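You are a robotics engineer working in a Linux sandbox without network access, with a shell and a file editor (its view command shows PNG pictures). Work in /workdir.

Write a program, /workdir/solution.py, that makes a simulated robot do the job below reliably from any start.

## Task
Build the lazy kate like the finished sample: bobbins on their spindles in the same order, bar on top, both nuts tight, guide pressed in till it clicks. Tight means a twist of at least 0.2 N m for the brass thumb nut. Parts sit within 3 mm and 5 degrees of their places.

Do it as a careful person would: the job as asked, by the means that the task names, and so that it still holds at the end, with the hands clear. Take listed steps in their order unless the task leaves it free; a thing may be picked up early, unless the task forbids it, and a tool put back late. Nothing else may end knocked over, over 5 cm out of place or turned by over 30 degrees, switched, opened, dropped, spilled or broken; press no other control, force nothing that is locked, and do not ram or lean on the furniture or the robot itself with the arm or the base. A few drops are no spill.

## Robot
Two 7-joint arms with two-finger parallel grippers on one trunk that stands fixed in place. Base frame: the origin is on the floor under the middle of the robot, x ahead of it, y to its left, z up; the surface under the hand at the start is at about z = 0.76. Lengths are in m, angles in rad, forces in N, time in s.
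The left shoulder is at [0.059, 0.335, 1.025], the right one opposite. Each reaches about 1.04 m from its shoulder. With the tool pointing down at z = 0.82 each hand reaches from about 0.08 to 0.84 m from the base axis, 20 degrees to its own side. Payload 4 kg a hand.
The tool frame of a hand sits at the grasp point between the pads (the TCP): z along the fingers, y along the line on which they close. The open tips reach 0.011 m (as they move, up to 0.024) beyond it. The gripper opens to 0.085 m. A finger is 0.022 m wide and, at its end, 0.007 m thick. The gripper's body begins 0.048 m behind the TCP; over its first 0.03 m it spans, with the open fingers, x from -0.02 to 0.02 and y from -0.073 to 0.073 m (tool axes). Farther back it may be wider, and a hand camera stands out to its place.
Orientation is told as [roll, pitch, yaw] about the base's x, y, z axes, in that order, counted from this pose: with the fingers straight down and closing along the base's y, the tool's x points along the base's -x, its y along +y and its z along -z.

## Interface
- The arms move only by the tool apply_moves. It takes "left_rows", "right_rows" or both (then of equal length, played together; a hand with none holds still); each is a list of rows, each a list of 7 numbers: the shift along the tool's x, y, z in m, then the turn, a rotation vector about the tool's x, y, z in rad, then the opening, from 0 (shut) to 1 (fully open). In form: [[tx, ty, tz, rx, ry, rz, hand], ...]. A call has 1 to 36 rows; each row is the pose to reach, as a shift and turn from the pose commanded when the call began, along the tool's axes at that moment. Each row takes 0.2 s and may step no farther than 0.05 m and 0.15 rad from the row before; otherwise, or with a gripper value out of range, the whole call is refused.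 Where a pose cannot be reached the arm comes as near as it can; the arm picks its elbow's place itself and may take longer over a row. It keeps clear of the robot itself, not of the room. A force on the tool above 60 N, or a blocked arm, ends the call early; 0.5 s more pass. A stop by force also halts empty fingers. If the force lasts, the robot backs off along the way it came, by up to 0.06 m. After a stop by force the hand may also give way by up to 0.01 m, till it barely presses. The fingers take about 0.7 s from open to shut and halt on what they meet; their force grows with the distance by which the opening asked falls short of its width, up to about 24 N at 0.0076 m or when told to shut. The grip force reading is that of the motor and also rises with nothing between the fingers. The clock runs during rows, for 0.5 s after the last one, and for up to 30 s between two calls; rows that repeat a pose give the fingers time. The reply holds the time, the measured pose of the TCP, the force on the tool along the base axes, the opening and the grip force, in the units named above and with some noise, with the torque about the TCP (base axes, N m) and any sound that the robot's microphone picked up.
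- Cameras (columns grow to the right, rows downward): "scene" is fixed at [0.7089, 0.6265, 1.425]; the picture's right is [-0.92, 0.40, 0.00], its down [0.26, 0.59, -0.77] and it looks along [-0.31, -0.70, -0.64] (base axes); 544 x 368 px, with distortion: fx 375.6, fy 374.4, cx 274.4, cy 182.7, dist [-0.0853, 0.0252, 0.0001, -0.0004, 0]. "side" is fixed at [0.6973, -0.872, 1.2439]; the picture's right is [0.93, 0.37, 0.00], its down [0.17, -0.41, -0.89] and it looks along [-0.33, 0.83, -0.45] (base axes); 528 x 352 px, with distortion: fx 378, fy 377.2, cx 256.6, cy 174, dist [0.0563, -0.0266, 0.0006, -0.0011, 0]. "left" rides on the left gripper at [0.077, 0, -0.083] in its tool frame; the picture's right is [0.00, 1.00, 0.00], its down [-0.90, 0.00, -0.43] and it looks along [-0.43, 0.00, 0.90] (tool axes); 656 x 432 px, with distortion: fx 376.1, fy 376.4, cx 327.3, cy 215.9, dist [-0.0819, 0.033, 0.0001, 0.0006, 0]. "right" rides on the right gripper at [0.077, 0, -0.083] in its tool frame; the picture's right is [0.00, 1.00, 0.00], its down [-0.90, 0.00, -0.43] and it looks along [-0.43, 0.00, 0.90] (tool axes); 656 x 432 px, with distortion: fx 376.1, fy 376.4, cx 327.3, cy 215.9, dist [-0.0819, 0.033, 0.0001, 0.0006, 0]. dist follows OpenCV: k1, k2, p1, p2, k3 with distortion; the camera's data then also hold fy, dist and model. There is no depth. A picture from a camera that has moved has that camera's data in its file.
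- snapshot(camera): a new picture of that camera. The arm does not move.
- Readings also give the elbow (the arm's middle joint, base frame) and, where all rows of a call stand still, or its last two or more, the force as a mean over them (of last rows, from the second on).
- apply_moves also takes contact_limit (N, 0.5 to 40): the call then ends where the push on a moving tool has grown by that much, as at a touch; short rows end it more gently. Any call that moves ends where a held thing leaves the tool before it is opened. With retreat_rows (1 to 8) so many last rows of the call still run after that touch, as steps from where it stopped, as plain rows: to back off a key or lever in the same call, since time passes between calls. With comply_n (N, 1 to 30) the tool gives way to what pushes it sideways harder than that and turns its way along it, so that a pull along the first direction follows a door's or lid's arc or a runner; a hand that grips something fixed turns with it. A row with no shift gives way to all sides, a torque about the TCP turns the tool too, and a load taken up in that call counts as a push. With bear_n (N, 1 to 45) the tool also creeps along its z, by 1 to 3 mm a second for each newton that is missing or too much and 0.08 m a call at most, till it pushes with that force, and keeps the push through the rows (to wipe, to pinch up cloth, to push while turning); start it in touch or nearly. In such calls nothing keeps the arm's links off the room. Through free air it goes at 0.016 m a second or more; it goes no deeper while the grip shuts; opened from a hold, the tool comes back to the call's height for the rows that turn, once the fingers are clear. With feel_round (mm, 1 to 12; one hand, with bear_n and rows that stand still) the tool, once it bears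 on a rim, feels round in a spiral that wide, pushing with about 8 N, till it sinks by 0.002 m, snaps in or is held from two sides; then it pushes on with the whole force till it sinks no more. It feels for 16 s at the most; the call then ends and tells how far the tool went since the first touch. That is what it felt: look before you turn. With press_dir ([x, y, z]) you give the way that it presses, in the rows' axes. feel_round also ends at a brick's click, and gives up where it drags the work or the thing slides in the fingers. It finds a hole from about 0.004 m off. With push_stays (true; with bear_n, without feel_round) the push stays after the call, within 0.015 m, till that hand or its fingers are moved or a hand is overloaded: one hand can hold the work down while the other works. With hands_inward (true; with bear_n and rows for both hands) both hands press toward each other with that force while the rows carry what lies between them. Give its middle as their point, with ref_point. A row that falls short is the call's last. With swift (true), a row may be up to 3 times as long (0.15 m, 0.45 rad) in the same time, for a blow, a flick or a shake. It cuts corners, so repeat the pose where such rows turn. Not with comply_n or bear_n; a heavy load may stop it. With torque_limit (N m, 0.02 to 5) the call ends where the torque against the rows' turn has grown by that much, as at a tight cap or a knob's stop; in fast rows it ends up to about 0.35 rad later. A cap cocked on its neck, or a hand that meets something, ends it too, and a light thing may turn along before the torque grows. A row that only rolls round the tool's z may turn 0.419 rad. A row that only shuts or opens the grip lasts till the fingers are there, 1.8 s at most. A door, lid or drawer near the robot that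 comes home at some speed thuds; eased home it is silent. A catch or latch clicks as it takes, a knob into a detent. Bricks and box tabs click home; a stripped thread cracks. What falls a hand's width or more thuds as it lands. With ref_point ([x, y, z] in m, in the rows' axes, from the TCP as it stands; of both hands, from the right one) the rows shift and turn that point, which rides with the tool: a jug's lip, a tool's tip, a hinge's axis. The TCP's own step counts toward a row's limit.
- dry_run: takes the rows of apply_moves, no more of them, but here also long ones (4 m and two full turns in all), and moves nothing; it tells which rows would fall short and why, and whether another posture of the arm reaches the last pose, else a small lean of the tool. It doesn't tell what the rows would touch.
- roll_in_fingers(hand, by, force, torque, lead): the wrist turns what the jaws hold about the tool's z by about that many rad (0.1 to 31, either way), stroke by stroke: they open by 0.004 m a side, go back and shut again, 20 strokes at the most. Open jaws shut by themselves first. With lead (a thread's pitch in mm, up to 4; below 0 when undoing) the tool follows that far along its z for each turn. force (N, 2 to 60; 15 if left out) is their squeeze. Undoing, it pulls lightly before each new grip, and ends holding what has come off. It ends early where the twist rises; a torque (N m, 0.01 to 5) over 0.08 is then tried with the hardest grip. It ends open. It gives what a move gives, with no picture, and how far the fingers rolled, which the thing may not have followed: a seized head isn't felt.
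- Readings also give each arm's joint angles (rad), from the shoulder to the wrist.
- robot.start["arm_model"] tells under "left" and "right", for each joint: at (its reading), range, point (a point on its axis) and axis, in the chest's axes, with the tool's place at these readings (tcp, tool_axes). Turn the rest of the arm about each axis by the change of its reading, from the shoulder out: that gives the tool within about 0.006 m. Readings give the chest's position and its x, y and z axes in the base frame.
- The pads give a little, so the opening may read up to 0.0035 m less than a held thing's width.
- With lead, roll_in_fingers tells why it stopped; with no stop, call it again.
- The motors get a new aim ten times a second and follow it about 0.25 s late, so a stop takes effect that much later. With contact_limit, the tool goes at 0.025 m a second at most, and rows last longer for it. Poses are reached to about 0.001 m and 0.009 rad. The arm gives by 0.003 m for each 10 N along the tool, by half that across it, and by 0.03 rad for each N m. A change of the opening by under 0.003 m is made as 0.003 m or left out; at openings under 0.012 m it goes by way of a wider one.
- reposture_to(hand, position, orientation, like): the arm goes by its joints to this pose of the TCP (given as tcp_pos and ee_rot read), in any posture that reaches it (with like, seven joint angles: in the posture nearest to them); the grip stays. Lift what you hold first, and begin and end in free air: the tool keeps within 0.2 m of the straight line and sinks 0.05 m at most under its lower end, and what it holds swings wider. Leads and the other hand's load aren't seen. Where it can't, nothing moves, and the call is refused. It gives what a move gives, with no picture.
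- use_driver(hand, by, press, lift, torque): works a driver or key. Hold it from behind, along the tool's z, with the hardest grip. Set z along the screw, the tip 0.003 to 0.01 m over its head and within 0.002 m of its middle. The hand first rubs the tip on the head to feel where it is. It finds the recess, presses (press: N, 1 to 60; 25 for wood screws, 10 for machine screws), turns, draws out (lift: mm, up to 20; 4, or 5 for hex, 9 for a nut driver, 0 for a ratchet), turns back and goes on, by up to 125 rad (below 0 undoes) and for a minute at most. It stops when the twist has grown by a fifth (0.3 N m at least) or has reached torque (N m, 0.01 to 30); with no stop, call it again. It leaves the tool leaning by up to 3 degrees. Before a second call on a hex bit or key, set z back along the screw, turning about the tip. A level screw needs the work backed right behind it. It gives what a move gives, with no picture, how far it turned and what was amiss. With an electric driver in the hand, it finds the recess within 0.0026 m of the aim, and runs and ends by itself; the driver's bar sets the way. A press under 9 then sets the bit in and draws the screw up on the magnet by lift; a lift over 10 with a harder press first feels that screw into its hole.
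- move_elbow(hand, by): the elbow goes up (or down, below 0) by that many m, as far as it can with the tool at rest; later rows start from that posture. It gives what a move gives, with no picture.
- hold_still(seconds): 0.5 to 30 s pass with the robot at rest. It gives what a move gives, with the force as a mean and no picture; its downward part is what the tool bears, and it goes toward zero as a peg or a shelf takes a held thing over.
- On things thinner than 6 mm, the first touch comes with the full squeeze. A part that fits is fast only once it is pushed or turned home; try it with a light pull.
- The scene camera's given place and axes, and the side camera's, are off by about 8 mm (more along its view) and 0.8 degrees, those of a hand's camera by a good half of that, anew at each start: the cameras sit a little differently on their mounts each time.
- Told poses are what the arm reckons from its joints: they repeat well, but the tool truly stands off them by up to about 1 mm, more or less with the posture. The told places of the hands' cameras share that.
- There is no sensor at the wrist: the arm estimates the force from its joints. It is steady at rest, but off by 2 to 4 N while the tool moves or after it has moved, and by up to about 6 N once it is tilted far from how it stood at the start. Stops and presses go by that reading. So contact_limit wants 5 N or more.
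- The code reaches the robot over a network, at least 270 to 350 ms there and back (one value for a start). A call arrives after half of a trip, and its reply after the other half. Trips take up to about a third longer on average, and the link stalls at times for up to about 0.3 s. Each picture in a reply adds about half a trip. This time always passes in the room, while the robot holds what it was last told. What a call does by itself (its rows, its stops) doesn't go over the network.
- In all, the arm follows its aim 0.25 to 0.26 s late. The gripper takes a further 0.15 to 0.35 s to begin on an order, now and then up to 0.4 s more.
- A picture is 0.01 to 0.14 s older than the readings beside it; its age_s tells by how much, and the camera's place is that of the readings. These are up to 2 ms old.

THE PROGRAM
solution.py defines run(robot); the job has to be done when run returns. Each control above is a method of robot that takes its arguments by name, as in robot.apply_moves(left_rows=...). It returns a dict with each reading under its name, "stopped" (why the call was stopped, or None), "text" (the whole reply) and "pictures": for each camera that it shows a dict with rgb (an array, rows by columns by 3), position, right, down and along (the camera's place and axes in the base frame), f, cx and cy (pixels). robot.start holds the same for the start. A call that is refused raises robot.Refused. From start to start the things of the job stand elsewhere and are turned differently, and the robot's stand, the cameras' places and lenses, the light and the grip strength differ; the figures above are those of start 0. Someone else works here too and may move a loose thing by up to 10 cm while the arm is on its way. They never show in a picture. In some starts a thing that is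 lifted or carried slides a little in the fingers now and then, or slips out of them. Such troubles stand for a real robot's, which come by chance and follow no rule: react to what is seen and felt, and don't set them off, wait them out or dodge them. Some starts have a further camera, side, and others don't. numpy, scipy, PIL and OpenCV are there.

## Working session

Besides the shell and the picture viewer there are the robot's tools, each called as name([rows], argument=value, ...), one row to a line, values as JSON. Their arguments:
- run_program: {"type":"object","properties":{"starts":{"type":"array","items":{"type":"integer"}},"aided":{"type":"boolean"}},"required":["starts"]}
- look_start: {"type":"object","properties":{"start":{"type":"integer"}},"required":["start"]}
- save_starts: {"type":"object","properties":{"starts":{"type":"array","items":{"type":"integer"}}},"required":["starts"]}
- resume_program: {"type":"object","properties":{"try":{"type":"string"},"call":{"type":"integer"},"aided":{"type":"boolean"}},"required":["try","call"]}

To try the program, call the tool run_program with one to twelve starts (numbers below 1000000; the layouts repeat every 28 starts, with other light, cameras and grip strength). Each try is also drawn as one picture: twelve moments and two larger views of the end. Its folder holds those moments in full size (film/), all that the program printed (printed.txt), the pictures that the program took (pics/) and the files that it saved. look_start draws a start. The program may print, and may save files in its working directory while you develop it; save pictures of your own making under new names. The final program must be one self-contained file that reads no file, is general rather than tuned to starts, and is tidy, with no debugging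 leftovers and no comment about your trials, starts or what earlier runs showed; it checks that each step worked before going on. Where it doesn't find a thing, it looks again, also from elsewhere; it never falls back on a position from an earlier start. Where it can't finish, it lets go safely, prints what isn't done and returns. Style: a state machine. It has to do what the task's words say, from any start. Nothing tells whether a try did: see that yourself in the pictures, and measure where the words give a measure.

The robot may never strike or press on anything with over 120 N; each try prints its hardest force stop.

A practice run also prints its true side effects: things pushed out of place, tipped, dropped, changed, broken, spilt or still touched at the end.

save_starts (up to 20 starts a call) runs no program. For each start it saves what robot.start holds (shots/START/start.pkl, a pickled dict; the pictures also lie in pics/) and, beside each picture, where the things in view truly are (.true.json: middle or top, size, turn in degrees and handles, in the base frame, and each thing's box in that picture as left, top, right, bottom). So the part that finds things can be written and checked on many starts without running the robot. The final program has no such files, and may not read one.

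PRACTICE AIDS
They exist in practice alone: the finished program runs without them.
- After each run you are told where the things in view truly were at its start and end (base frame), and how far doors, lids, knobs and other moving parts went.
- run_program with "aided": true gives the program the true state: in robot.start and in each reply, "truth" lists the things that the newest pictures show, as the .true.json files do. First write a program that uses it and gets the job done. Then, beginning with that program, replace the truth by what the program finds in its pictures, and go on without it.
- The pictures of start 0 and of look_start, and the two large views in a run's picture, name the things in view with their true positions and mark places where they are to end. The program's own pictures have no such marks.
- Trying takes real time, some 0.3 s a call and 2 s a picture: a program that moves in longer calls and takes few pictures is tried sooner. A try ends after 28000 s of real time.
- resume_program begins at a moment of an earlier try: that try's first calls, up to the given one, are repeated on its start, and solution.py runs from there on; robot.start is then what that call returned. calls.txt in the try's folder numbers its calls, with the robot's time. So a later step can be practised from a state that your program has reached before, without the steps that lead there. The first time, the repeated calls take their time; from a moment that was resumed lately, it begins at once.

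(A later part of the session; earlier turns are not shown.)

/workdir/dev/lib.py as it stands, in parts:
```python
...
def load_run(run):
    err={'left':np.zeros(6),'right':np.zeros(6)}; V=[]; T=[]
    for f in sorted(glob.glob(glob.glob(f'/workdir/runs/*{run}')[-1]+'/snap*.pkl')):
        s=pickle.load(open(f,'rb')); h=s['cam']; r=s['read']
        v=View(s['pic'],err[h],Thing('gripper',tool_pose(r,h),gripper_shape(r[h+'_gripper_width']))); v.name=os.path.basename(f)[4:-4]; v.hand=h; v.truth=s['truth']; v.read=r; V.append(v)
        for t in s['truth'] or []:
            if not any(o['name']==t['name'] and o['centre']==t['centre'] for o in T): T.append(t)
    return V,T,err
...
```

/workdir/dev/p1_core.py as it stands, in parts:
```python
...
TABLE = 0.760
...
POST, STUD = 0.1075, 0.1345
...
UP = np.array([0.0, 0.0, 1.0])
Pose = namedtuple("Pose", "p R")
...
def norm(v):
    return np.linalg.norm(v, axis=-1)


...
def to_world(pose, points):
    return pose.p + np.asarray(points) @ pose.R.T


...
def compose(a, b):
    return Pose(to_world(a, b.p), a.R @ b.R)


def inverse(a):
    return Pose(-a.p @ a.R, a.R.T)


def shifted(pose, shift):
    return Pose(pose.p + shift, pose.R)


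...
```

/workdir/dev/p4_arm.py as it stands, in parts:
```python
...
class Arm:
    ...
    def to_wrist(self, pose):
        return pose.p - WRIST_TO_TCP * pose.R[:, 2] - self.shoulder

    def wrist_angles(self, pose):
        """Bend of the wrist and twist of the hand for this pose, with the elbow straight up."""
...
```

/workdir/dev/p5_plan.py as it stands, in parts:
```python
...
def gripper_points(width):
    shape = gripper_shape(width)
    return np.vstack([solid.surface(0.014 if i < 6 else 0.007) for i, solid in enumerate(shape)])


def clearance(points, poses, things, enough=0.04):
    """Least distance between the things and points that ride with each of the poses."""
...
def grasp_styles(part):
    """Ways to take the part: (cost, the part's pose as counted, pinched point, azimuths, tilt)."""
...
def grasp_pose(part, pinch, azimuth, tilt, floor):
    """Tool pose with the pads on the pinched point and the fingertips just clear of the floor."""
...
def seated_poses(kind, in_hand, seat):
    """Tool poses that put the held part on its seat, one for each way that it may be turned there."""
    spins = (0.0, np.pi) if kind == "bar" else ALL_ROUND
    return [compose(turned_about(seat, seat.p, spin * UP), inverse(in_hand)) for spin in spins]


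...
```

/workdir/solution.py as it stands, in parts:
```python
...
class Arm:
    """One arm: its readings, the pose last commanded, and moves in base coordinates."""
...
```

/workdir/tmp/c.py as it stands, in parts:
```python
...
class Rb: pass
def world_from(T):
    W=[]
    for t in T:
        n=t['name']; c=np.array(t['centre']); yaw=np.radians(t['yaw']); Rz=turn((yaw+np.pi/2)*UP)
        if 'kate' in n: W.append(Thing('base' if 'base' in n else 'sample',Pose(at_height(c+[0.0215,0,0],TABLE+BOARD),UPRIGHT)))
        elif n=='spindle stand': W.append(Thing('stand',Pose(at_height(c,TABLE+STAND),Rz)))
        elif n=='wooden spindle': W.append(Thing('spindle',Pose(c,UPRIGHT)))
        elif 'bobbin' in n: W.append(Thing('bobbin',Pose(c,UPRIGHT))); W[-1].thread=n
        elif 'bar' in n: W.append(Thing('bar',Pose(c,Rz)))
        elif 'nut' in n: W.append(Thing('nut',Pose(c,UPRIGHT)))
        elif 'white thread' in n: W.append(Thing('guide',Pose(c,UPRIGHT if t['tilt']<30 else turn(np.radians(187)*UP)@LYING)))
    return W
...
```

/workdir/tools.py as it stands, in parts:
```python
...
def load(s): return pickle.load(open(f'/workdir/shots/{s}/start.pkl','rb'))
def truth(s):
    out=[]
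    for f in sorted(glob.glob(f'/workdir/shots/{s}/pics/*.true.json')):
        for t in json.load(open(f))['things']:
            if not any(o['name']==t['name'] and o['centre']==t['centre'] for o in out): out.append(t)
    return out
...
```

```bash
cd /workdir; sed -i "s/yaw=np.radians(t\['yaw'\])/yaw=np.radians(t.get('yaw',0))/" tmp/c.py; (timeout 550 python tmp/c.py 0 > tmp/o0 2>&1 & timeout 550 python tmp/c.py 1 > tmp/o1 2>&1; wait); cat tmp/o0 tmp/o1; cat dev/exp1.py | head -80; cat tools.py
```

```text
113 spi l c0.4 t0.50 g14/14 | spi l c0.2 t0.50 g14/29 | spi l c0.5 t0.50 g40/14 | bob l c1.0 t0.35 g40/15 r15 | bob l c1.1 t0.35 g40/15 r15 | bob l c1.6 t0.50 g40/4 | bar l c3.5 t0.30 g3/15 | nut r c0.9 t0.35 g40/5 | nut l c0.9 t0.35 g40/7 | gui l c2.5 t0.50 g2/6 15
116 spi l c0.4 t0.50 g16/18 | spi r c0.1 t0.50 g22/22 | spi r c0.6 t0.62 g33/14 | bob l c1.2 t0.50 g28/4 | bob r c1.0 t0.35 g40/15 r15 | bob r c1.0 t0.35 g40/15 r15 | bar r c1.0 t0.30 g40/14 | nut r c0.9 t0.35 g34/7 | nut l c0.9 t0.35 g21/7 | gui l c1.6 t0.50 g6/6 22
119 spi l c0.6 t0.62 g15/14 | spi l c0.2 t0.50 g16/29 | spi l c0.9 t0.50 g40/6 | bob r c2.0 t0.50 g40/8 r45 | bob l c1.6 t0.50 g40/4 | bob r c1.4 t0.50 g40/4 | bar l c2.3 t0.95 g27/15 | nut r c1.0 t0.35 g40/5 | nut l c1.1 t0.35 g23/5 | gui l c0.9 t0.50 g30/6 15
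122 spi l c0.3 t0.50 g16/14 | spi l c0.1 t0.50 g16/29 | spi l c0.7 t0.50 g40/14 | bob l c1.2 t0.50 g25/4 | bob l c1.0 t0.35 g40/15 r15 | bob r c1.3 t0.62 g38/10 r15 | bar l c0.9 t0.55 g19/13 | nut r c1.0 t0.35 g35/5 | nut l c1.0 t0.35 g20/7 | gui l c1.1 t0.50 g40/6 16
126 spi l c0.3 t0.50 g16/14 | spi l c0.2 t0.50 g16/29 | spi l c0.8 t0.35 g40/11 | bob l c1.3 t0.50 g28/4 | bob l c1.2 t0.50 g30/4 | bob l c2.0 t0.50 g40/8 r45 | bar l c2.2 t0.75 g17/18 | nut r c1.1 t0.35 g40/4 | nut l c1.0 t0.35 g40/5 | gui l c1.6 t0.50 g6/6 11
130 spi l c0.4 t0.50 g17/14 | spi l c0.2 t0.50 g17/29 | spi l c0.6 t0.50 g40/14 | bob l c1.0 t0.35 g40/15 r15 | bob l c1.0 t0.35 g40/15 r15 | bob r c1.1 t0.50 g40/4 | bar l c0.8 t0.30 g16/14 | nut r c0.8 t0.35 g32/7 | nut l c0.9 t0.35 g35/7 | gui l c1.9 t0.62 g10/6 17
114 spi l c0.6 t0.50 g17/14 | spi l c0.2 t0.50 g17/29 | spi l c0.8 t0.50 g40/6 | bob l c2.4 t0.62 g28/5 r30 | bob l c1.9 t0.50 g40/10 r45 | bob l c2.1 t0.50 g40/8 r45 | bar NONE | nut r c1.5 t0.50 g31/4 | nut l c1.3 t0.35 g21/4 | gui l c0.8 t0.50 g39/6 10
117 spi l c0.3 t0.50 g15/14 | spi l c0.1 t0.50 g17/29 | spi l c0.7 t0.50 g40/14 | bob l c1.1 t0.50 g33/4 | bob l c1.0 t0.35 g40/15 r15 | bob r c1.3 t0.62 g40/10 r15 | bar l c1.4 t0.55 g8/13 | nut r c1.0 t0.35 g33/5 | nut l c0.9 t0.35 g22/7 | gui l c1.1 t0.50 g40/6 16
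120 spi r c0.6 t0.62 g21/14 | spi l c0.3 t0.50 g16/29 | spi l c0.9 t0.62 g40/8 | bob r c2.0 t0.50 g40/8 r45 | bob l c2.1 t0.62 g40/5 r30 | bob r c1.2 t0.50 g40/4 | bar r c2.4 t0.75 g20/13 | nut r c1.0 t0.35 g33/5 | nut r c1.5 t0.35 g32/4 | gui l c1.3 t0.50 g9/6 12
124 spi l c0.3 t0.50 g17/14 | spi l c0.1 t0.50 g17/29 | spi l c0.9 t0.50 g40/6 | bob l c1.8 t0.50 g29/4 | bob l c1.4 t0.50 g40/4 | bob r c1.6 t0.50 g40/4 | bar r c2.5 t0.75 g32/13 | nut r c1.0 t0.35 g38/5 | nut l c1.0 t0.35 g40/5 | gui r c0.8 t0.50 g40/6 12
128 spi l c0.3 t0.50 g16/14 | spi l c0.2 t0.50 g16/29 | spi l c0.9 t0.50 g40/6 | bob r c2.0 t0.50 g31/8 r45 | bob l c1.4 t0.50 g26/4 | bob r c1.6 t0.50 g40/4 | bar l c2.1 t0.75 g18/13 | nut r c1.0 t0.35 g40/5 | nut l c1.0 t0.35 g22/5 | gui l c0.8 t0.50 g40/6 13
139 spi l c0.6 t0.62 g15/14 | spi l c0.1 t0.50 g17/29 | spi r c0.6 t0.62 g31/14 | bob r c2.0 t0.50 g36/8 r45 | bob l c1.6 t0.50 g40/4 | bob r c1.4 t0.50 g40/4 | bar r c2.3 t0.75 g40/13 | nut r c1.0 t0.35 g40/5 | nut r c1.5 t0.50 g27/4 | gui r c1.4 t0.50 g26/11 12
import pickle
LOG=[0]
def say(arm,*a):
    L=arm.reading;h=arm.name
    print(*a,'|',h,'t',L['t'],L[h+'_tcp_pos'],'aim-meas',((arm.aim.p-arm.pose.p)*1000).round(1).tolist(),'F',L[h+'_contact_force'],'M',L[h+'_moment'],'w',L[h+'_gripper_width'],L[h+'_grasp_force'],'q',L[h+'_joint angles'],L['stopped'],{k:v for k,v in L.items() if not k.startswith(('left','right','chest')) and k not in('t','text','truth','pictures','stopped')})
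def snap(arm,name='',cam=None):
    cam=cam or arm.name
    o=arm.robot.snapshot(camera=cam)
    pickle.dump(dict(pic=dict(o['pictures'][cam]),cam=cam,truth=o.get('truth'),read={k:v for k,v in arm.reading.items() if k!='pictures'}),open(f'snap{LOG[0]:03d}_{cam}_{name}.pkl','wb')); LOG[0]+=1
    return o.get('truth')
def near(T,name,p):
    c=[t for t in T if name in t['name']]
    if not c: return None
    t=min(c,key=lambda t:np.linalg.norm(np.array(t['centre'])-p)); return t
def show(T,name,p):
    t=near(T,name,p); print('    TRUE',name,t and (t['centre'],t['yaw'],t['tilt'],t['foot_top_z']))
def flip(arm):
    s=arm.side
    arm.move(Pose(np.array([0.45,0.3*s,1.08]),tool_axes(np.pi,0)))
    arm.move(Pose(np.array([0.47,0.3*s,1.08]),tool_axes(-s*np.pi/2,0)),Pose(np.array([0.52,0.3*s,1.08]),tool_axes(-s*0.5,0.4))); say(arm,'flip')
import pickle, json, numpy as np, cv2, glob
from PIL import Image
def load(s): return pickle.load(open(f'/workdir/shots/{s}/start.pkl','rb'))
def truth(s):
    out=[]
    for f in sorted(glob.glob(f'/workdir/shots/{s}/pics/*.true.json')):
        for t in json.load(open(f))['things']:
            if not any(o['name']==t['name'] and o['centre']==t['centre'] for o in out): out.append(t)
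    return out
def up(im,k): return cv2.resize(im,None,fx=k,fy=k,interpolation=cv2.INTER_CUBIC)
def save(im,p): Image.fromarray(im).save(p)
```

View /workdir/start0/pics/000_scene.png

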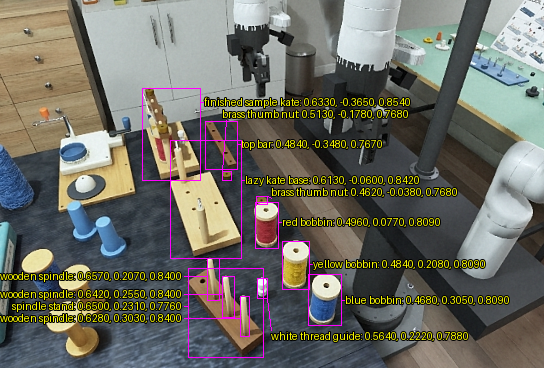

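```bash
cd /workdir; cat > tmp/d.py <<'E'
exec(open('/workdir/tmp/c.py').read().split("if __name__")[0])
V,T,err=load_run('013_start114'); W=world_from(T); rb=Rb(); rb.start=load(0); arms=[Arm(rb,'left'),Arm(rb,'right')]
for t in T: print(t['name'],t['centre'],t.get('yaw'))
base=[t for t in W if t.kind=='base'][0]
bar=[t for t in W if t.kind=='bar'][0]
seat=compose(base.pose,Pose(np.array([0,0,POST+.007]),UPRIGHT))
O=[t for t in W if t.kind in('base','sample','stand','guide','nut')]
for arm in arms:
  for cost,pp,pinch,az,tilt in grasp_styles(bar):
    if cost-1.5*(tilt-.3)>0.5: continue
    g=grasp_pose(bar,pinch,az[0],tilt,TABLE)
    ih=compose(inverse(g),pp)
    print(arm.name,round(az[0],2),tilt,round(norm(arm.to_wrist(g)),3),np.round(arm.wrist_angles(g),2),round(clearance(gripper_points(.046),[g],O),3),round(to_world(g,gripper_points(.046))[:,2].min(),3),[ (round(norm(arm.to_wrist(s)),3),round(norm(arm.to_wrist(shifted(s,.039*UP))),3)) for s in seated_poses('bar',ih,seat)])
E
python tmp/d.py
python - <<'E'
import sys; sys.path.insert(0,'/workdir')
from tools import *
for s in range(28):
    T=truth(s)
    b=[t for t in T if t['name']=='lazy kate base']; r=[t for t in T if t['name']=='top bar']
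    print(s,[ (t['centre'],t['yaw']) for t in b],[(t['centre'],t['yaw']) for t in r])
E
```

```text
wooden spindle [0.698, 0.366, 0.84] -91.0
red bobbin [0.685, 0.492, 0.809] -81.0
wooden spindle [0.697, 0.316, 0.84] -91.0
yellow bobbin [0.607, 0.407, 0.809] -159.0
wooden spindle [0.695, 0.266, 0.84] -91.0
blue bobbin [0.615, 0.303, 0.809] 33.0
top bar [0.624, -0.298, 0.767] -74.0
brass thumb nut [0.624, 0.076, 0.768] -155.0
brass thumb nut [0.665, -0.078, 0.768] -176.0
white thread guide [0.617, 0.148, 0.788] -87.0
spindle stand [0.696, 0.291, 0.776] -91.0
lazy kate base [0.764, 0.04, 0.842] -90.0
finished sample kate [0.783, -0.265, 0.854] -90.0
ball winder core [0.99, 0.07, 0.807] -90.0
ball winder core [1.05, -0.01, 0.807] -90.0
empty spool [1.05, 0.21, 0.811] -90.0
empty spool [1.07, 0.29, 0.811] -90.0
ball winder crank [0.91, -0.37, 0.823] None
ball winder chuck [1.06, -0.298, 0.811] None
left 1.85 0.3 0.936 [ 1.91 -2.59] 0.04 0.765 [(np.float64(0.847), np.float64(0.856)), (np.float64(0.778), np.float64(0.789))]
left 1.85 0.55 1.002 [ 2.11 -2.48] 0.035 0.765 [(np.float64(0.876), np.float64(0.884)), (np.float64(0.755), np.float64(0.764))]
left 1.85 0.75 1.05 [ 2.25 -2.36] 0.027 0.765 [(np.float64(0.898), np.float64(0.905)), (np.float64(0.74), np.float64(0.748))]
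left 1.85 0.95 1.092 [ 2.39 -2.21] 0.02 0.764 [(np.float64(0.918), np.float64(0.923)), (np.float64(0.73), np.float64(0.736))]
left 1.85 0.3 0.905 [ 1.91 -2.57] 0.04 0.765 [(np.float64(0.832), np.float64(0.842)), (np.float64(0.787), np.float64(0.798))]
left 1.85 0.55 0.97 [ 2.1  -2.45] 0.04 0.765 [(np.float64(0.859), np.float64(0.867)), (np.float64(0.761), np.float64(0.771))]
left 1.85 0.75 1.018 [ 2.25 -2.34] 0.035 0.765 [(np.float64(0.879), np.float64(0.886)), (np.float64(0.745), np.float64(0.752))]
left 1.85 0.95 1.06 [ 2.39 -2.18] 0.029 0.764 [(np.float64(0.898), np.float64(0.902)), (np.float64(0.733), np.float64(0.738))]
left 1.85 0.3 0.967 [ 1.91 -2.61] 0.037 0.765 [(np.float64(0.863), np.float64(0.872)), (np.float64(0.77), np.float64(0.781))]
left 1.85 0.55 1.034 [ 2.11 -2.5 ] 0.03 0.765 [(np.float64(0.895), np.float64(0.903)), (np.float64(0.75), np.float64(0.759))]
left 1.85 0.75 1.082 [ 2.26 -2.38] 0.021 0.765 [(np.float64(0.918), np.float64(0.924)), (np.float64(0.738), np.float64(0.745))]
left 1.85 0.95 1.124 [ 2.4  -2.23] 0.012 0.764 [(np.float64(0.939), np.float64(0.944)), (np.float64(0.73), np.float64(0.735))]
left -1.29 0.3 0.766 [1.39 0.36] 0.04 0.765 [(np.float64(0.778), np.float64(0.789)), (np.float64(0.847), np.float64(0.856))]
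left -1.29 0.55 0.701 [0.81 0.37] 0.04 0.765 [(np.float64(0.755), np.float64(0.764)), (np.float64(0.876), np.float64(0.884))]
left -1.29 0.75 0.657 [0.52 0.39] 0.04 0.765 [(np.float64(0.74), np.float64(0.748)), (np.float64(0.898), np.float64(0.905))]
left -1.29 0.95 0.624 [0.5  0.41] 0.04 0.764 [(np.float64(0.73), np.float64(0.736)), (np.float64(0.918), np.float64(0.923))]
left -1.29 0.3 0.737 [1.39 0.38] 0.04 0.765 [(np.float64(0.77), np.float64(0.781)), (np.float64(0.863), np.float64(0.872))]
left -1.29 0.55 0.672 [0.71 0.41] 0.04 0.765 [(np.float64(0.75), np.float64(0.759)), (np.float64(0.895), np.float64(0.903))]
left -1.29 0.75 0.629 [0.49 0.43] 0.04 0.765 [(np.float64(0.738), np.float64(0.745)), (np.float64(0.918), np.float64(0.924))]
left -1.29 0.95 0.597 [0.53 0.46] 0.04 0.764 [(np.float64(0.73), np.float64(0.735)), (np.float64(0.939), np.float64(0.944))]
left -1.29 0.3 0.796 [1.38 0.35] 0.04 0.765 [(np.float64(0.787), np.float64(0.798)), (np.float64(0.832), np.float64(0.842))]
left -1.29 0.55 0.73 [1.01 0.32] 0.04 0.765 [(np.float64(0.761), np.float64(0.771)), (np.float64(0.859), np.float64(0.867))]
left -1.29 0.75 0.686 [0.58 0.35] 0.04 0.765 [(np.float64(0.745), np.float64(0.752)), (np.float64(0.879), np.float64(0.886))]
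left -1.29 0.95 0.652 [0.48 0.37] 0.04 0.764 [(np.float64(0.733), np.float64(0.738)), (np.float64(0.898), np.float64(0.902))]
right 1.85 0.3 0.595 [ 1.06 -1.8 ] 0.04 0.765 [(np.float64(0.802), np.float64(0.813)), (np.float64(0.886), np.float64(0.896))]
right 1.85 0.55 0.623 [ 1.27 -1.77] 0.035 0.765 [(np.float64(0.772), np.float64(0.782)), (np.float64(0.921), np.float64(0.929))]
right 1.85 0.75 0.648 [ 1.46 -1.73] 0.027 0.765 [(np.float64(0.753), np.float64(0.76)), (np.float64(0.946), np.float64(0.952))]
right 1.85 0.95 0.675 [ 1.65 -1.64] 0.02 0.764 [(np.float64(0.738), np.float64(0.743)), (np.float64(0.969), np.float64(0.973))]
right 1.85 0.3 0.584 [ 1.02 -1.74] 0.04 0.765 [(np.float64(0.815), np.float64(0.825)), (np.float64(0.869), np.float64(0.878))]
right 1.85 0.55 0.608 [ 1.22 -1.73] 0.04 0.765 [(np.float64(0.782), np.float64(0.791)), (np.float64(0.901), np.float64(0.909))]
right 1.85 0.75 0.631 [ 1.39 -1.7 ] 0.035 0.765 [(np.float64(0.76), np.float64(0.768)), (np.float64(0.925), np.float64(0.931))]
right 1.85 0.95 0.656 [ 1.57 -1.64] 0.029 0.764 [(np.float64(0.744), np.float64(0.749)), (np.float64(0.947), np.float64(0.951))]
right 1.85 0.3 0.609 [ 1.11 -1.84] 0.037 0.765 [(np.float64(0.791), np.float64(0.802)), (np.float64(0.905), np.float64(0.914))]
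right 1.85 0.55 0.64 [ 1.34 -1.81] 0.03 0.765 [(np.float64(0.764), np.float64(0.773)), (np.float64(0.941), np.float64(0.949))]
right 1.85 0.75 0.667 [ 1.54 -1.74] 0.021 0.765 [(np.float64(0.746), np.float64(0.754)), (np.float64(0.968), np.float64(0.974))]
right 1.85 0.95 0.694 [ 1.74 -1.62] 0.012 0.764 [(np.float64(0.734), np.float64(0.739)), (np.float64(0.992), np.float64(0.996))]
right -1.29 0.3 0.556 [0.86 1.39] 0.04 0.765 [(np.float64(0.886), np.float64(0.896)), (np.float64(0.802), np.float64(0.813))]
right -1.29 0.55 0.555 [0.95 1.43] 0.04 0.765 [(np.float64(0.921), np.float64(0.929)), (np.float64(0.772), np.float64(0.782))]
right -1.29 0.75 0.561 [1.08 1.45] 0.04 0.765 [(np.float64(0.946), np.float64(0.952)), (np.float64(0.753), np.float64(0.76))]
right -1.29 0.95 0.574 [1.23 1.47] 0.04 0.764 [(np.float64(0.969), np.float64(0.973)), (np.float64(0.738), np.float64(0.743))]
right -1.29 0.3 0.556 [0.87 1.45] 0.04 0.765 [(np.float64(0.905), np.float64(0.914)), (np.float64(0.791), np.float64(0.802))]
right -1.29 0.55 0.559 [0.99 1.49] 0.04 0.765 [(np.float64(0.941), np.float64(0.949)), (np.float64(0.764), np.float64(0.773))]
right -1.29 0.75 0.568 [1.12 1.5 ] 0.04 0.765 [(np.float64(0.968), np.float64(0.974)), (np.float64(0.746), np.float64(0.754))]
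right -1.29 0.95 0.583 [1.28 1.51] 0.04 0.764 [(np.float64(0.992), np.float64(0.996)), (np.float64(0.734), np.float64(0.739))]
right -1.29 0.3 0.559 [0.84 1.33] 0.04 0.765 [(np.float64(0.869), np.float64(0.878)), (np.float64(0.815), np.float64(0.825))]
right -1.29 0.55 0.553 [0.92 1.37] 0.04 0.765 [(np.float64(0.901), np.float64(0.909)), (np.float64(0.782), np.float64(0.791))]
right -1.29 0.75 0.556 [1.04 1.4 ] 0.04 0.765 [(np.float64(0.925), np.float64(0.931)), (np.float64(0.76), np.float64(0.768))]
right -1.29 0.95 0.566 [1.19 1.42] 0.04 0.764 [(np.float64(0.947), np.float64(0.951)), (np.float64(0.744), np.float64(0.749))]
0 [([0.613, -0.06, 0.842], -90.0)] [([0.484, -0.348, 0.767], -90.0)]
1 [([0.664, 0.09, 0.842], -90.0)] [([0.594, -0.205, 0.767], -90.0)]
2 [] [([0.625, -0.298, 0.767], -74.0)]
3 [([0.713, -0.01, 0.842], -90.0)] [([0.574, -0.301, 0.767], -81.0)]
4 [([0.614, -0.06, 0.842], -90.0)] [([0.486, -0.373, 0.767], 74.0)]
5 [([0.664, 0.04, 0.842], -90.0)] [([0.566, -0.224, 0.767], -90.0)]
6 [([0.664, -0.01, 0.842], -90.0)] [([0.519, -0.287, 0.767], -87.0)]
7 [([0.713, -0.06, 0.842], -90.0)] [([0.557, -0.29, 0.767], -93.0)]
8 [([0.713, -0.11, 0.842], -90.0)] [([0.559, -0.397, 0.767], 82.0)]
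9 [([0.664, 0.09, 0.842], -90.0)] [([0.511, -0.237, 0.767], 95.0)]
10 [([0.664, 0.04, 0.842], -90.0)] [([0.501, -0.174, 0.767], -86.0)]
11 [([0.663, -0.01, 0.842], -90.0)] [([0.505, -0.317, 0.767], -91.0)]
12 [([0.713, -0.01, 0.842], -90.0)] [([0.586, -0.338, 0.767], 84.0)]
13 [([0.664, 0.04, 0.842], -90.0)] [([0.52, -0.283, 0.767], 84.0)]
14 [([0.714, 0.09, 0.842], -90.0)] [([0.559, -0.199, 0.767], -87.0)]
15 [([0.713, -0.01, 0.842], -90.0)] [([0.566, -0.306, 0.767], -83.0)]
16 [] [([0.529, -0.268, 0.767], 92.0)]
17 [([0.713, -0.06, 0.842], -90.0)] [([0.533, -0.207, 0.767], -90.0)]
18 [([0.614, 0.04, 0.842], -90.0)] [([0.504, -0.274, 0.767], -80.0)]
19 [([0.613, -0.06, 0.842], -90.0)] [([0.498, -0.318, 0.767], -91.0)]
20 [([0.663, -0.01, 0.842], -90.0)] [([0.503, -0.21, 0.767], -88.0)]
21 [([0.663, -0.06, 0.842], -90.0)] [([0.527, -0.387, 0.767], -83.0)]
22 [([0.663, -0.01, 0.842], -90.0)] [([0.533, -0.262, 0.767], -102.0)]
23 [([0.664, -0.01, 0.842], -90.0)] [([0.515, -0.282, 0.767], -94.0)]
24 [([0.713, -0.01, 0.842], -90.0)] [([0.57, -0.275, 0.767], -86.0)]
25 [([0.664, -0.01, 0.842], -90.0)] [([0.508, -0.275, 0.767], -89.0)]
26 [([0.714, 0.04, 0.842], -90.0)] [([0.58, -0.055, 0.767], 85.0)]
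27 [([0.713, -0.06, 0.842], -90.0)] [([0.572, -0.304, 0.767], -94.0)]
```

```bash
cd /workdir; ls runs; ls runs/008_start28 | head -80; cat dev/mont2.py; cat dev/pr.sh
```

```text
003_start0
004_start0
005_start0
006_start0
007_start28
008_start28
009_start28
010_start28
013_start113
013_start114
013_start116
013_start117
013_start119
013_start120
013_start122
013_start124
013_start126
013_start128
013_start130
013_start139
calls.txt
film
film.png
pics
printed.txt
snap000_right_above.pkl
snap001_right_gripped.pkl
snap002_right_lifted.pkl
snap003_right_over.pkl
snap004_right_in.pkl
snap005_right_rolled.pkl
snap006_right_rolled.pkl
snap007_right_rolled.pkl
snap008_right_rolled.pkl
snap009_right_rolled.pkl
snap010_right_released.pkl
snap011_right_above.pkl
snap012_right_gripped.pkl
snap013_right_lifted.pkl
snap014_right_over.pkl
snap015_right_in.pkl
snap016_right_turned.pkl
snap017_right_turned.pkl
snap018_right_turned.pkl
snap019_right_turned.pkl
snap020_right_turned.pkl
snap021_right_turned.pkl
snap022_right_turned.pkl
snap023_right_turned.pkl
snap024_right_released.pkl
snap025_left_above.pkl
snap026_left_gripped.pkl
snap027_left_lifted.pkl
snap028_left_over.pkl
snap029_left_in.pkl
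snap030_left_in.pkl
snap031_left_in.pkl
snap032_left_in.pkl
snap033_left_released.pkl
solution.py
import sys; sys.path.insert(0,'/workdir/dev')
from geo import *
import os
# usage: mont2.py run:idx,run:idx ... cols scale
items=[a.split(':') for a in sys.argv[1].split(',')]; cols=int(sys.argv[2]); k=float(sys.argv[3])
ims=[]
for run,i in items:
    f=glob.glob(f'/workdir/runs/*{run}/snap{int(i):03d}*.pkl')[-1]; im=pickle.load(open(f,'rb'))['pic']['rgb']
    im=cv2.resize(im,(int(656*k),int(432*k)),interpolation=cv2.INTER_AREA if k<1 else cv2.INTER_CUBIC)
    ims.append(cv2.putText(im.copy(),run+' '+os.path.basename(f)[4:-4],(5,18),0,0.5,(0,255,0),1))
while len(ims)%cols: ims.append(ims[0]*0)
save(np.vstack([np.hstack(ims[i:i+cols]) for i in range(0,len(ims),cols)]),'/workdir/tmp/m.png')
sed 's/, /,/g; s/ q \[[^]]*\]//; s/; the commanded pose[^{]*//; s/{.stopped in row[^}]*}//; s/the force on the tool changed by as much as was asked/TOUCH/' $(ls -d /workdir/runs/$1*)/printed.txt | cut -c1-${2:-400}
```

```bash
cd /workdir; ls runs/007_start28 | grep snap | tr '\n' ' '; python dev/mont2.py 007_start28:3,007_start28:8,008_start28:3,008_start28:28 2 0.9
```

```text
snap000_left_above.pkl snap001_left_gripped.pkl snap002_left_lifted.pkl snap003_left_over.pkl snap004_left_in.pkl snap005_left_in.pkl snap006_left_released.pkl snap007_left_above.pkl snap008_left_gripped.pkl snap009_left_lifted.pkl snap010_left_over.pkl snap011_left_in.pkl snap012_left_in.pkl snap013_left_released.pkl snap014_left_above.pkl snap015_left_gripped.pkl snap016_left_lifted.pkl snap017_left_over.pkl snap018_left_in.pkl snap019_left_in.pkl snap020_left_released.pkl snap021_left_above.pkl snap022_left_gripped.pkl snap023_left_lifted.pkl snap024_left_over.pkl snap025_left_in.pkl snap026_left_released.pkl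 snap027_left_above.pkl snap028_left_gripped.pkl snap029_left_lifted.pkl snap030_left_over.pkl snap031_left_in.pkl snap032_left_released.pkl snap033_left_above.pkl snap034_left_gripped.pkl snap035_left_lifted.pkl snap036_left_over.pkl snap037_left_in.pkl snap038_left_released.pkl snap039_right_above.pkl snap040_right_gripped.pkl snap041_right_lifted.pkl snap042_right_over.pkl snap043_right_in.pkl snap044_right_in.pkl snap045_right_released.pkl 
```

View /workdir/tmp/m.png

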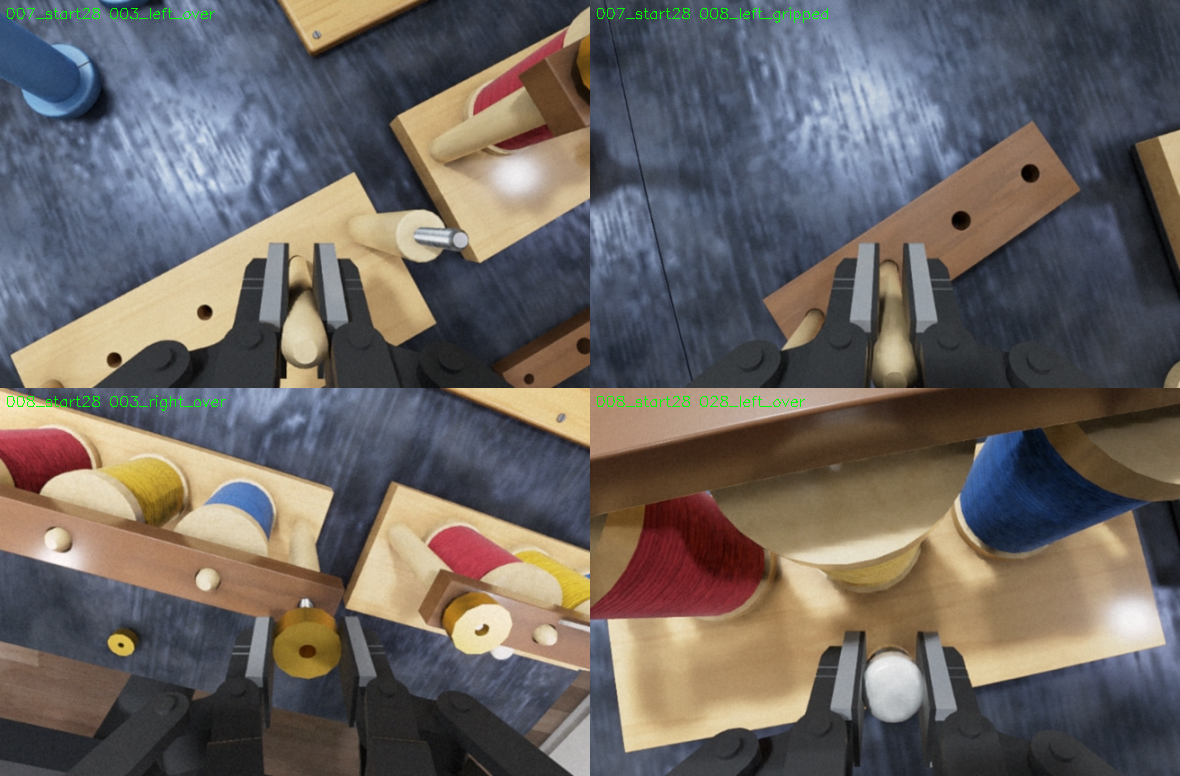

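```bash
cd /workdir; sed -n '/^def run/,$p' runs/013_start113/solution.py; cat tmp/b.py; sed -n '/^def run/,$p' runs/010_start28/solution.py | head -60; cat runs/013_start113/calls.txt | head -8
```

```text
def run(robot):
    L,Rr=Arm(robot,'left'),Arm(robot,'right')
    T=list(robot.start['truth'])
    for A in (L,Rr):
        s=A.side
        A.move(Pose(at_height(A.aim.p,1.12),A.aim.R))
        R=tool_axes(0,0.445); p=[0.44,0.45*s,1.10]
        rot=Rotation.from_matrix(R@np.diag([-1.,1,-1])).as_euler('xyz')
        A.reading=robot.reposture_to(hand=A.name,position=p,orientation=list(map(float,rot)),like=[-0.3,0.0,0,1.85,0,0.9,0.3]); A.aim=Pose(np.array(p),R); say(A,'rep')
    for A,pts in ((L,[(0.48,0.5),(0.62,0.36),(0.48,0.22),(0.62,0.08)]),(Rr,[(0.48,-0.44),(0.60,-0.30),(0.48,-0.16),(0.60,-0.02)])):
        for x,y in pts:
            A.move(view_pose(np.array([x,y,TABLE]),0,0.445,0.42,0),rest=1); say(A,'survey'); T+=snap(A,'survey')
        b=[t for t in T if t['name']=='lazy kate base'][0]['centre']; b=np.array([b[0]+0.005,b[1],BOARD_TOP])
        az=bearing(b-A.shoulder)
        for daz,tilt,dist,lead in ((0.9,0.6,0.32,.17),(0,0.35,0.31,.3),(-0.9,0.6,0.32,.17),(0,0.8,0.32,0)):
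            A.move(view_pose(b,az+daz,tilt,dist,lead),rest=1); say(A,'calib',np.round(A.posture(A.aim),2).tolist()); snap(A,'calib')
        A.move(Pose(np.array([0.44,0.45*A.side,1.10]),tool_axes(0,0.445)))
    print('.'*2100)
exec(open('/workdir/dev/lib.py').read())
np.set_printoptions(precision=2,suppress=True,linewidth=200)
E=pickle.load(open('tmp/cal.pkl','rb'))
K=[('sample','sample',UPRIGHT,TABLE+BOARD,TABLE+BOARD,1),('bobbin','bobbin',UPRIGHT,.809,.858,3),('stand','spindle stand',UPRIGHT,.792,.792,1),('bar','bar',UPRIGHT,.767,.774,1),('spindle','wooden spindle',UPRIGHT,.84,.913,3),('nut','nut',UPRIGHT,.768,.776,2),('guide','guide',UPRIGHT,.788,.816,1),('guide','guide',LYING,.7695,.7695,1)]
for run in RUNS[int(sys.argv[1])::2]:
    V,T,err=load_run(run)
    for h in err: err[h][:]=E[run][0][h]
    world=[Thing('base',Pose(*E[run][1]))]
    for kind,name,R,z,level,n in K:
        t0=time.time()
        C=candidates(kind,Pose(np.array([0,0,z]),R),level,V,WORK_AREA,n+5); t1=time.time()
        good=[];bad=[]
        for p,s in C:
            q,sup=fit(Thing(kind,p),V,world,on_table(height=0.01 if kind=='guide' else 0.0003))
            d=min([(q.p-t-([0.0215,0,0] if kind=='sample' else 0))[:2] for t in tru(T,name)],key=norm)*1000
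            if norm(d)<5: good.append((round(float(s),2),round(float(sup),2),round(float(norm(d)),1),q))
            else: bad.append((round(float(sup),2),round(float(s),2),*q.p[:2].round(2).tolist()))
        if kind!='guide': world+=[Thing(kind,g[-1]) for g in good[:n]]
        print(run[-3:],kind,'OK ' if len(good)>=n else 'MISS',[g[:3] for g in good],'bad',sorted(bad)[::-1][:2],round(t1-t0,1),round(time.time()-t1,1))
def run(robot):
    A=Arm(robot,'left'); A.opening=0
    h=np.array([0.577,-0.06,0.8])
    t=A.aim
    for d in (0.019,0.022,0.012,0.019,0.028,0.012,0.019,0.032,0.036,0.040,0.044,0.019,0.015,0.012,0.008):
        raw(A,shifted(t,-UP*d)); say(A,'at',d);  show(snap(A,'in'),'guide',h)
    print('end')
1 1.2 s apply_moves
2 11.3 s reposture_to
3 12.7 s apply_moves
4 18.9 s reposture_to
5 20.3 s apply_moves
6 20.6 s snapshot
7 23.1 s apply_moves
8 23.4 s snapshot
```

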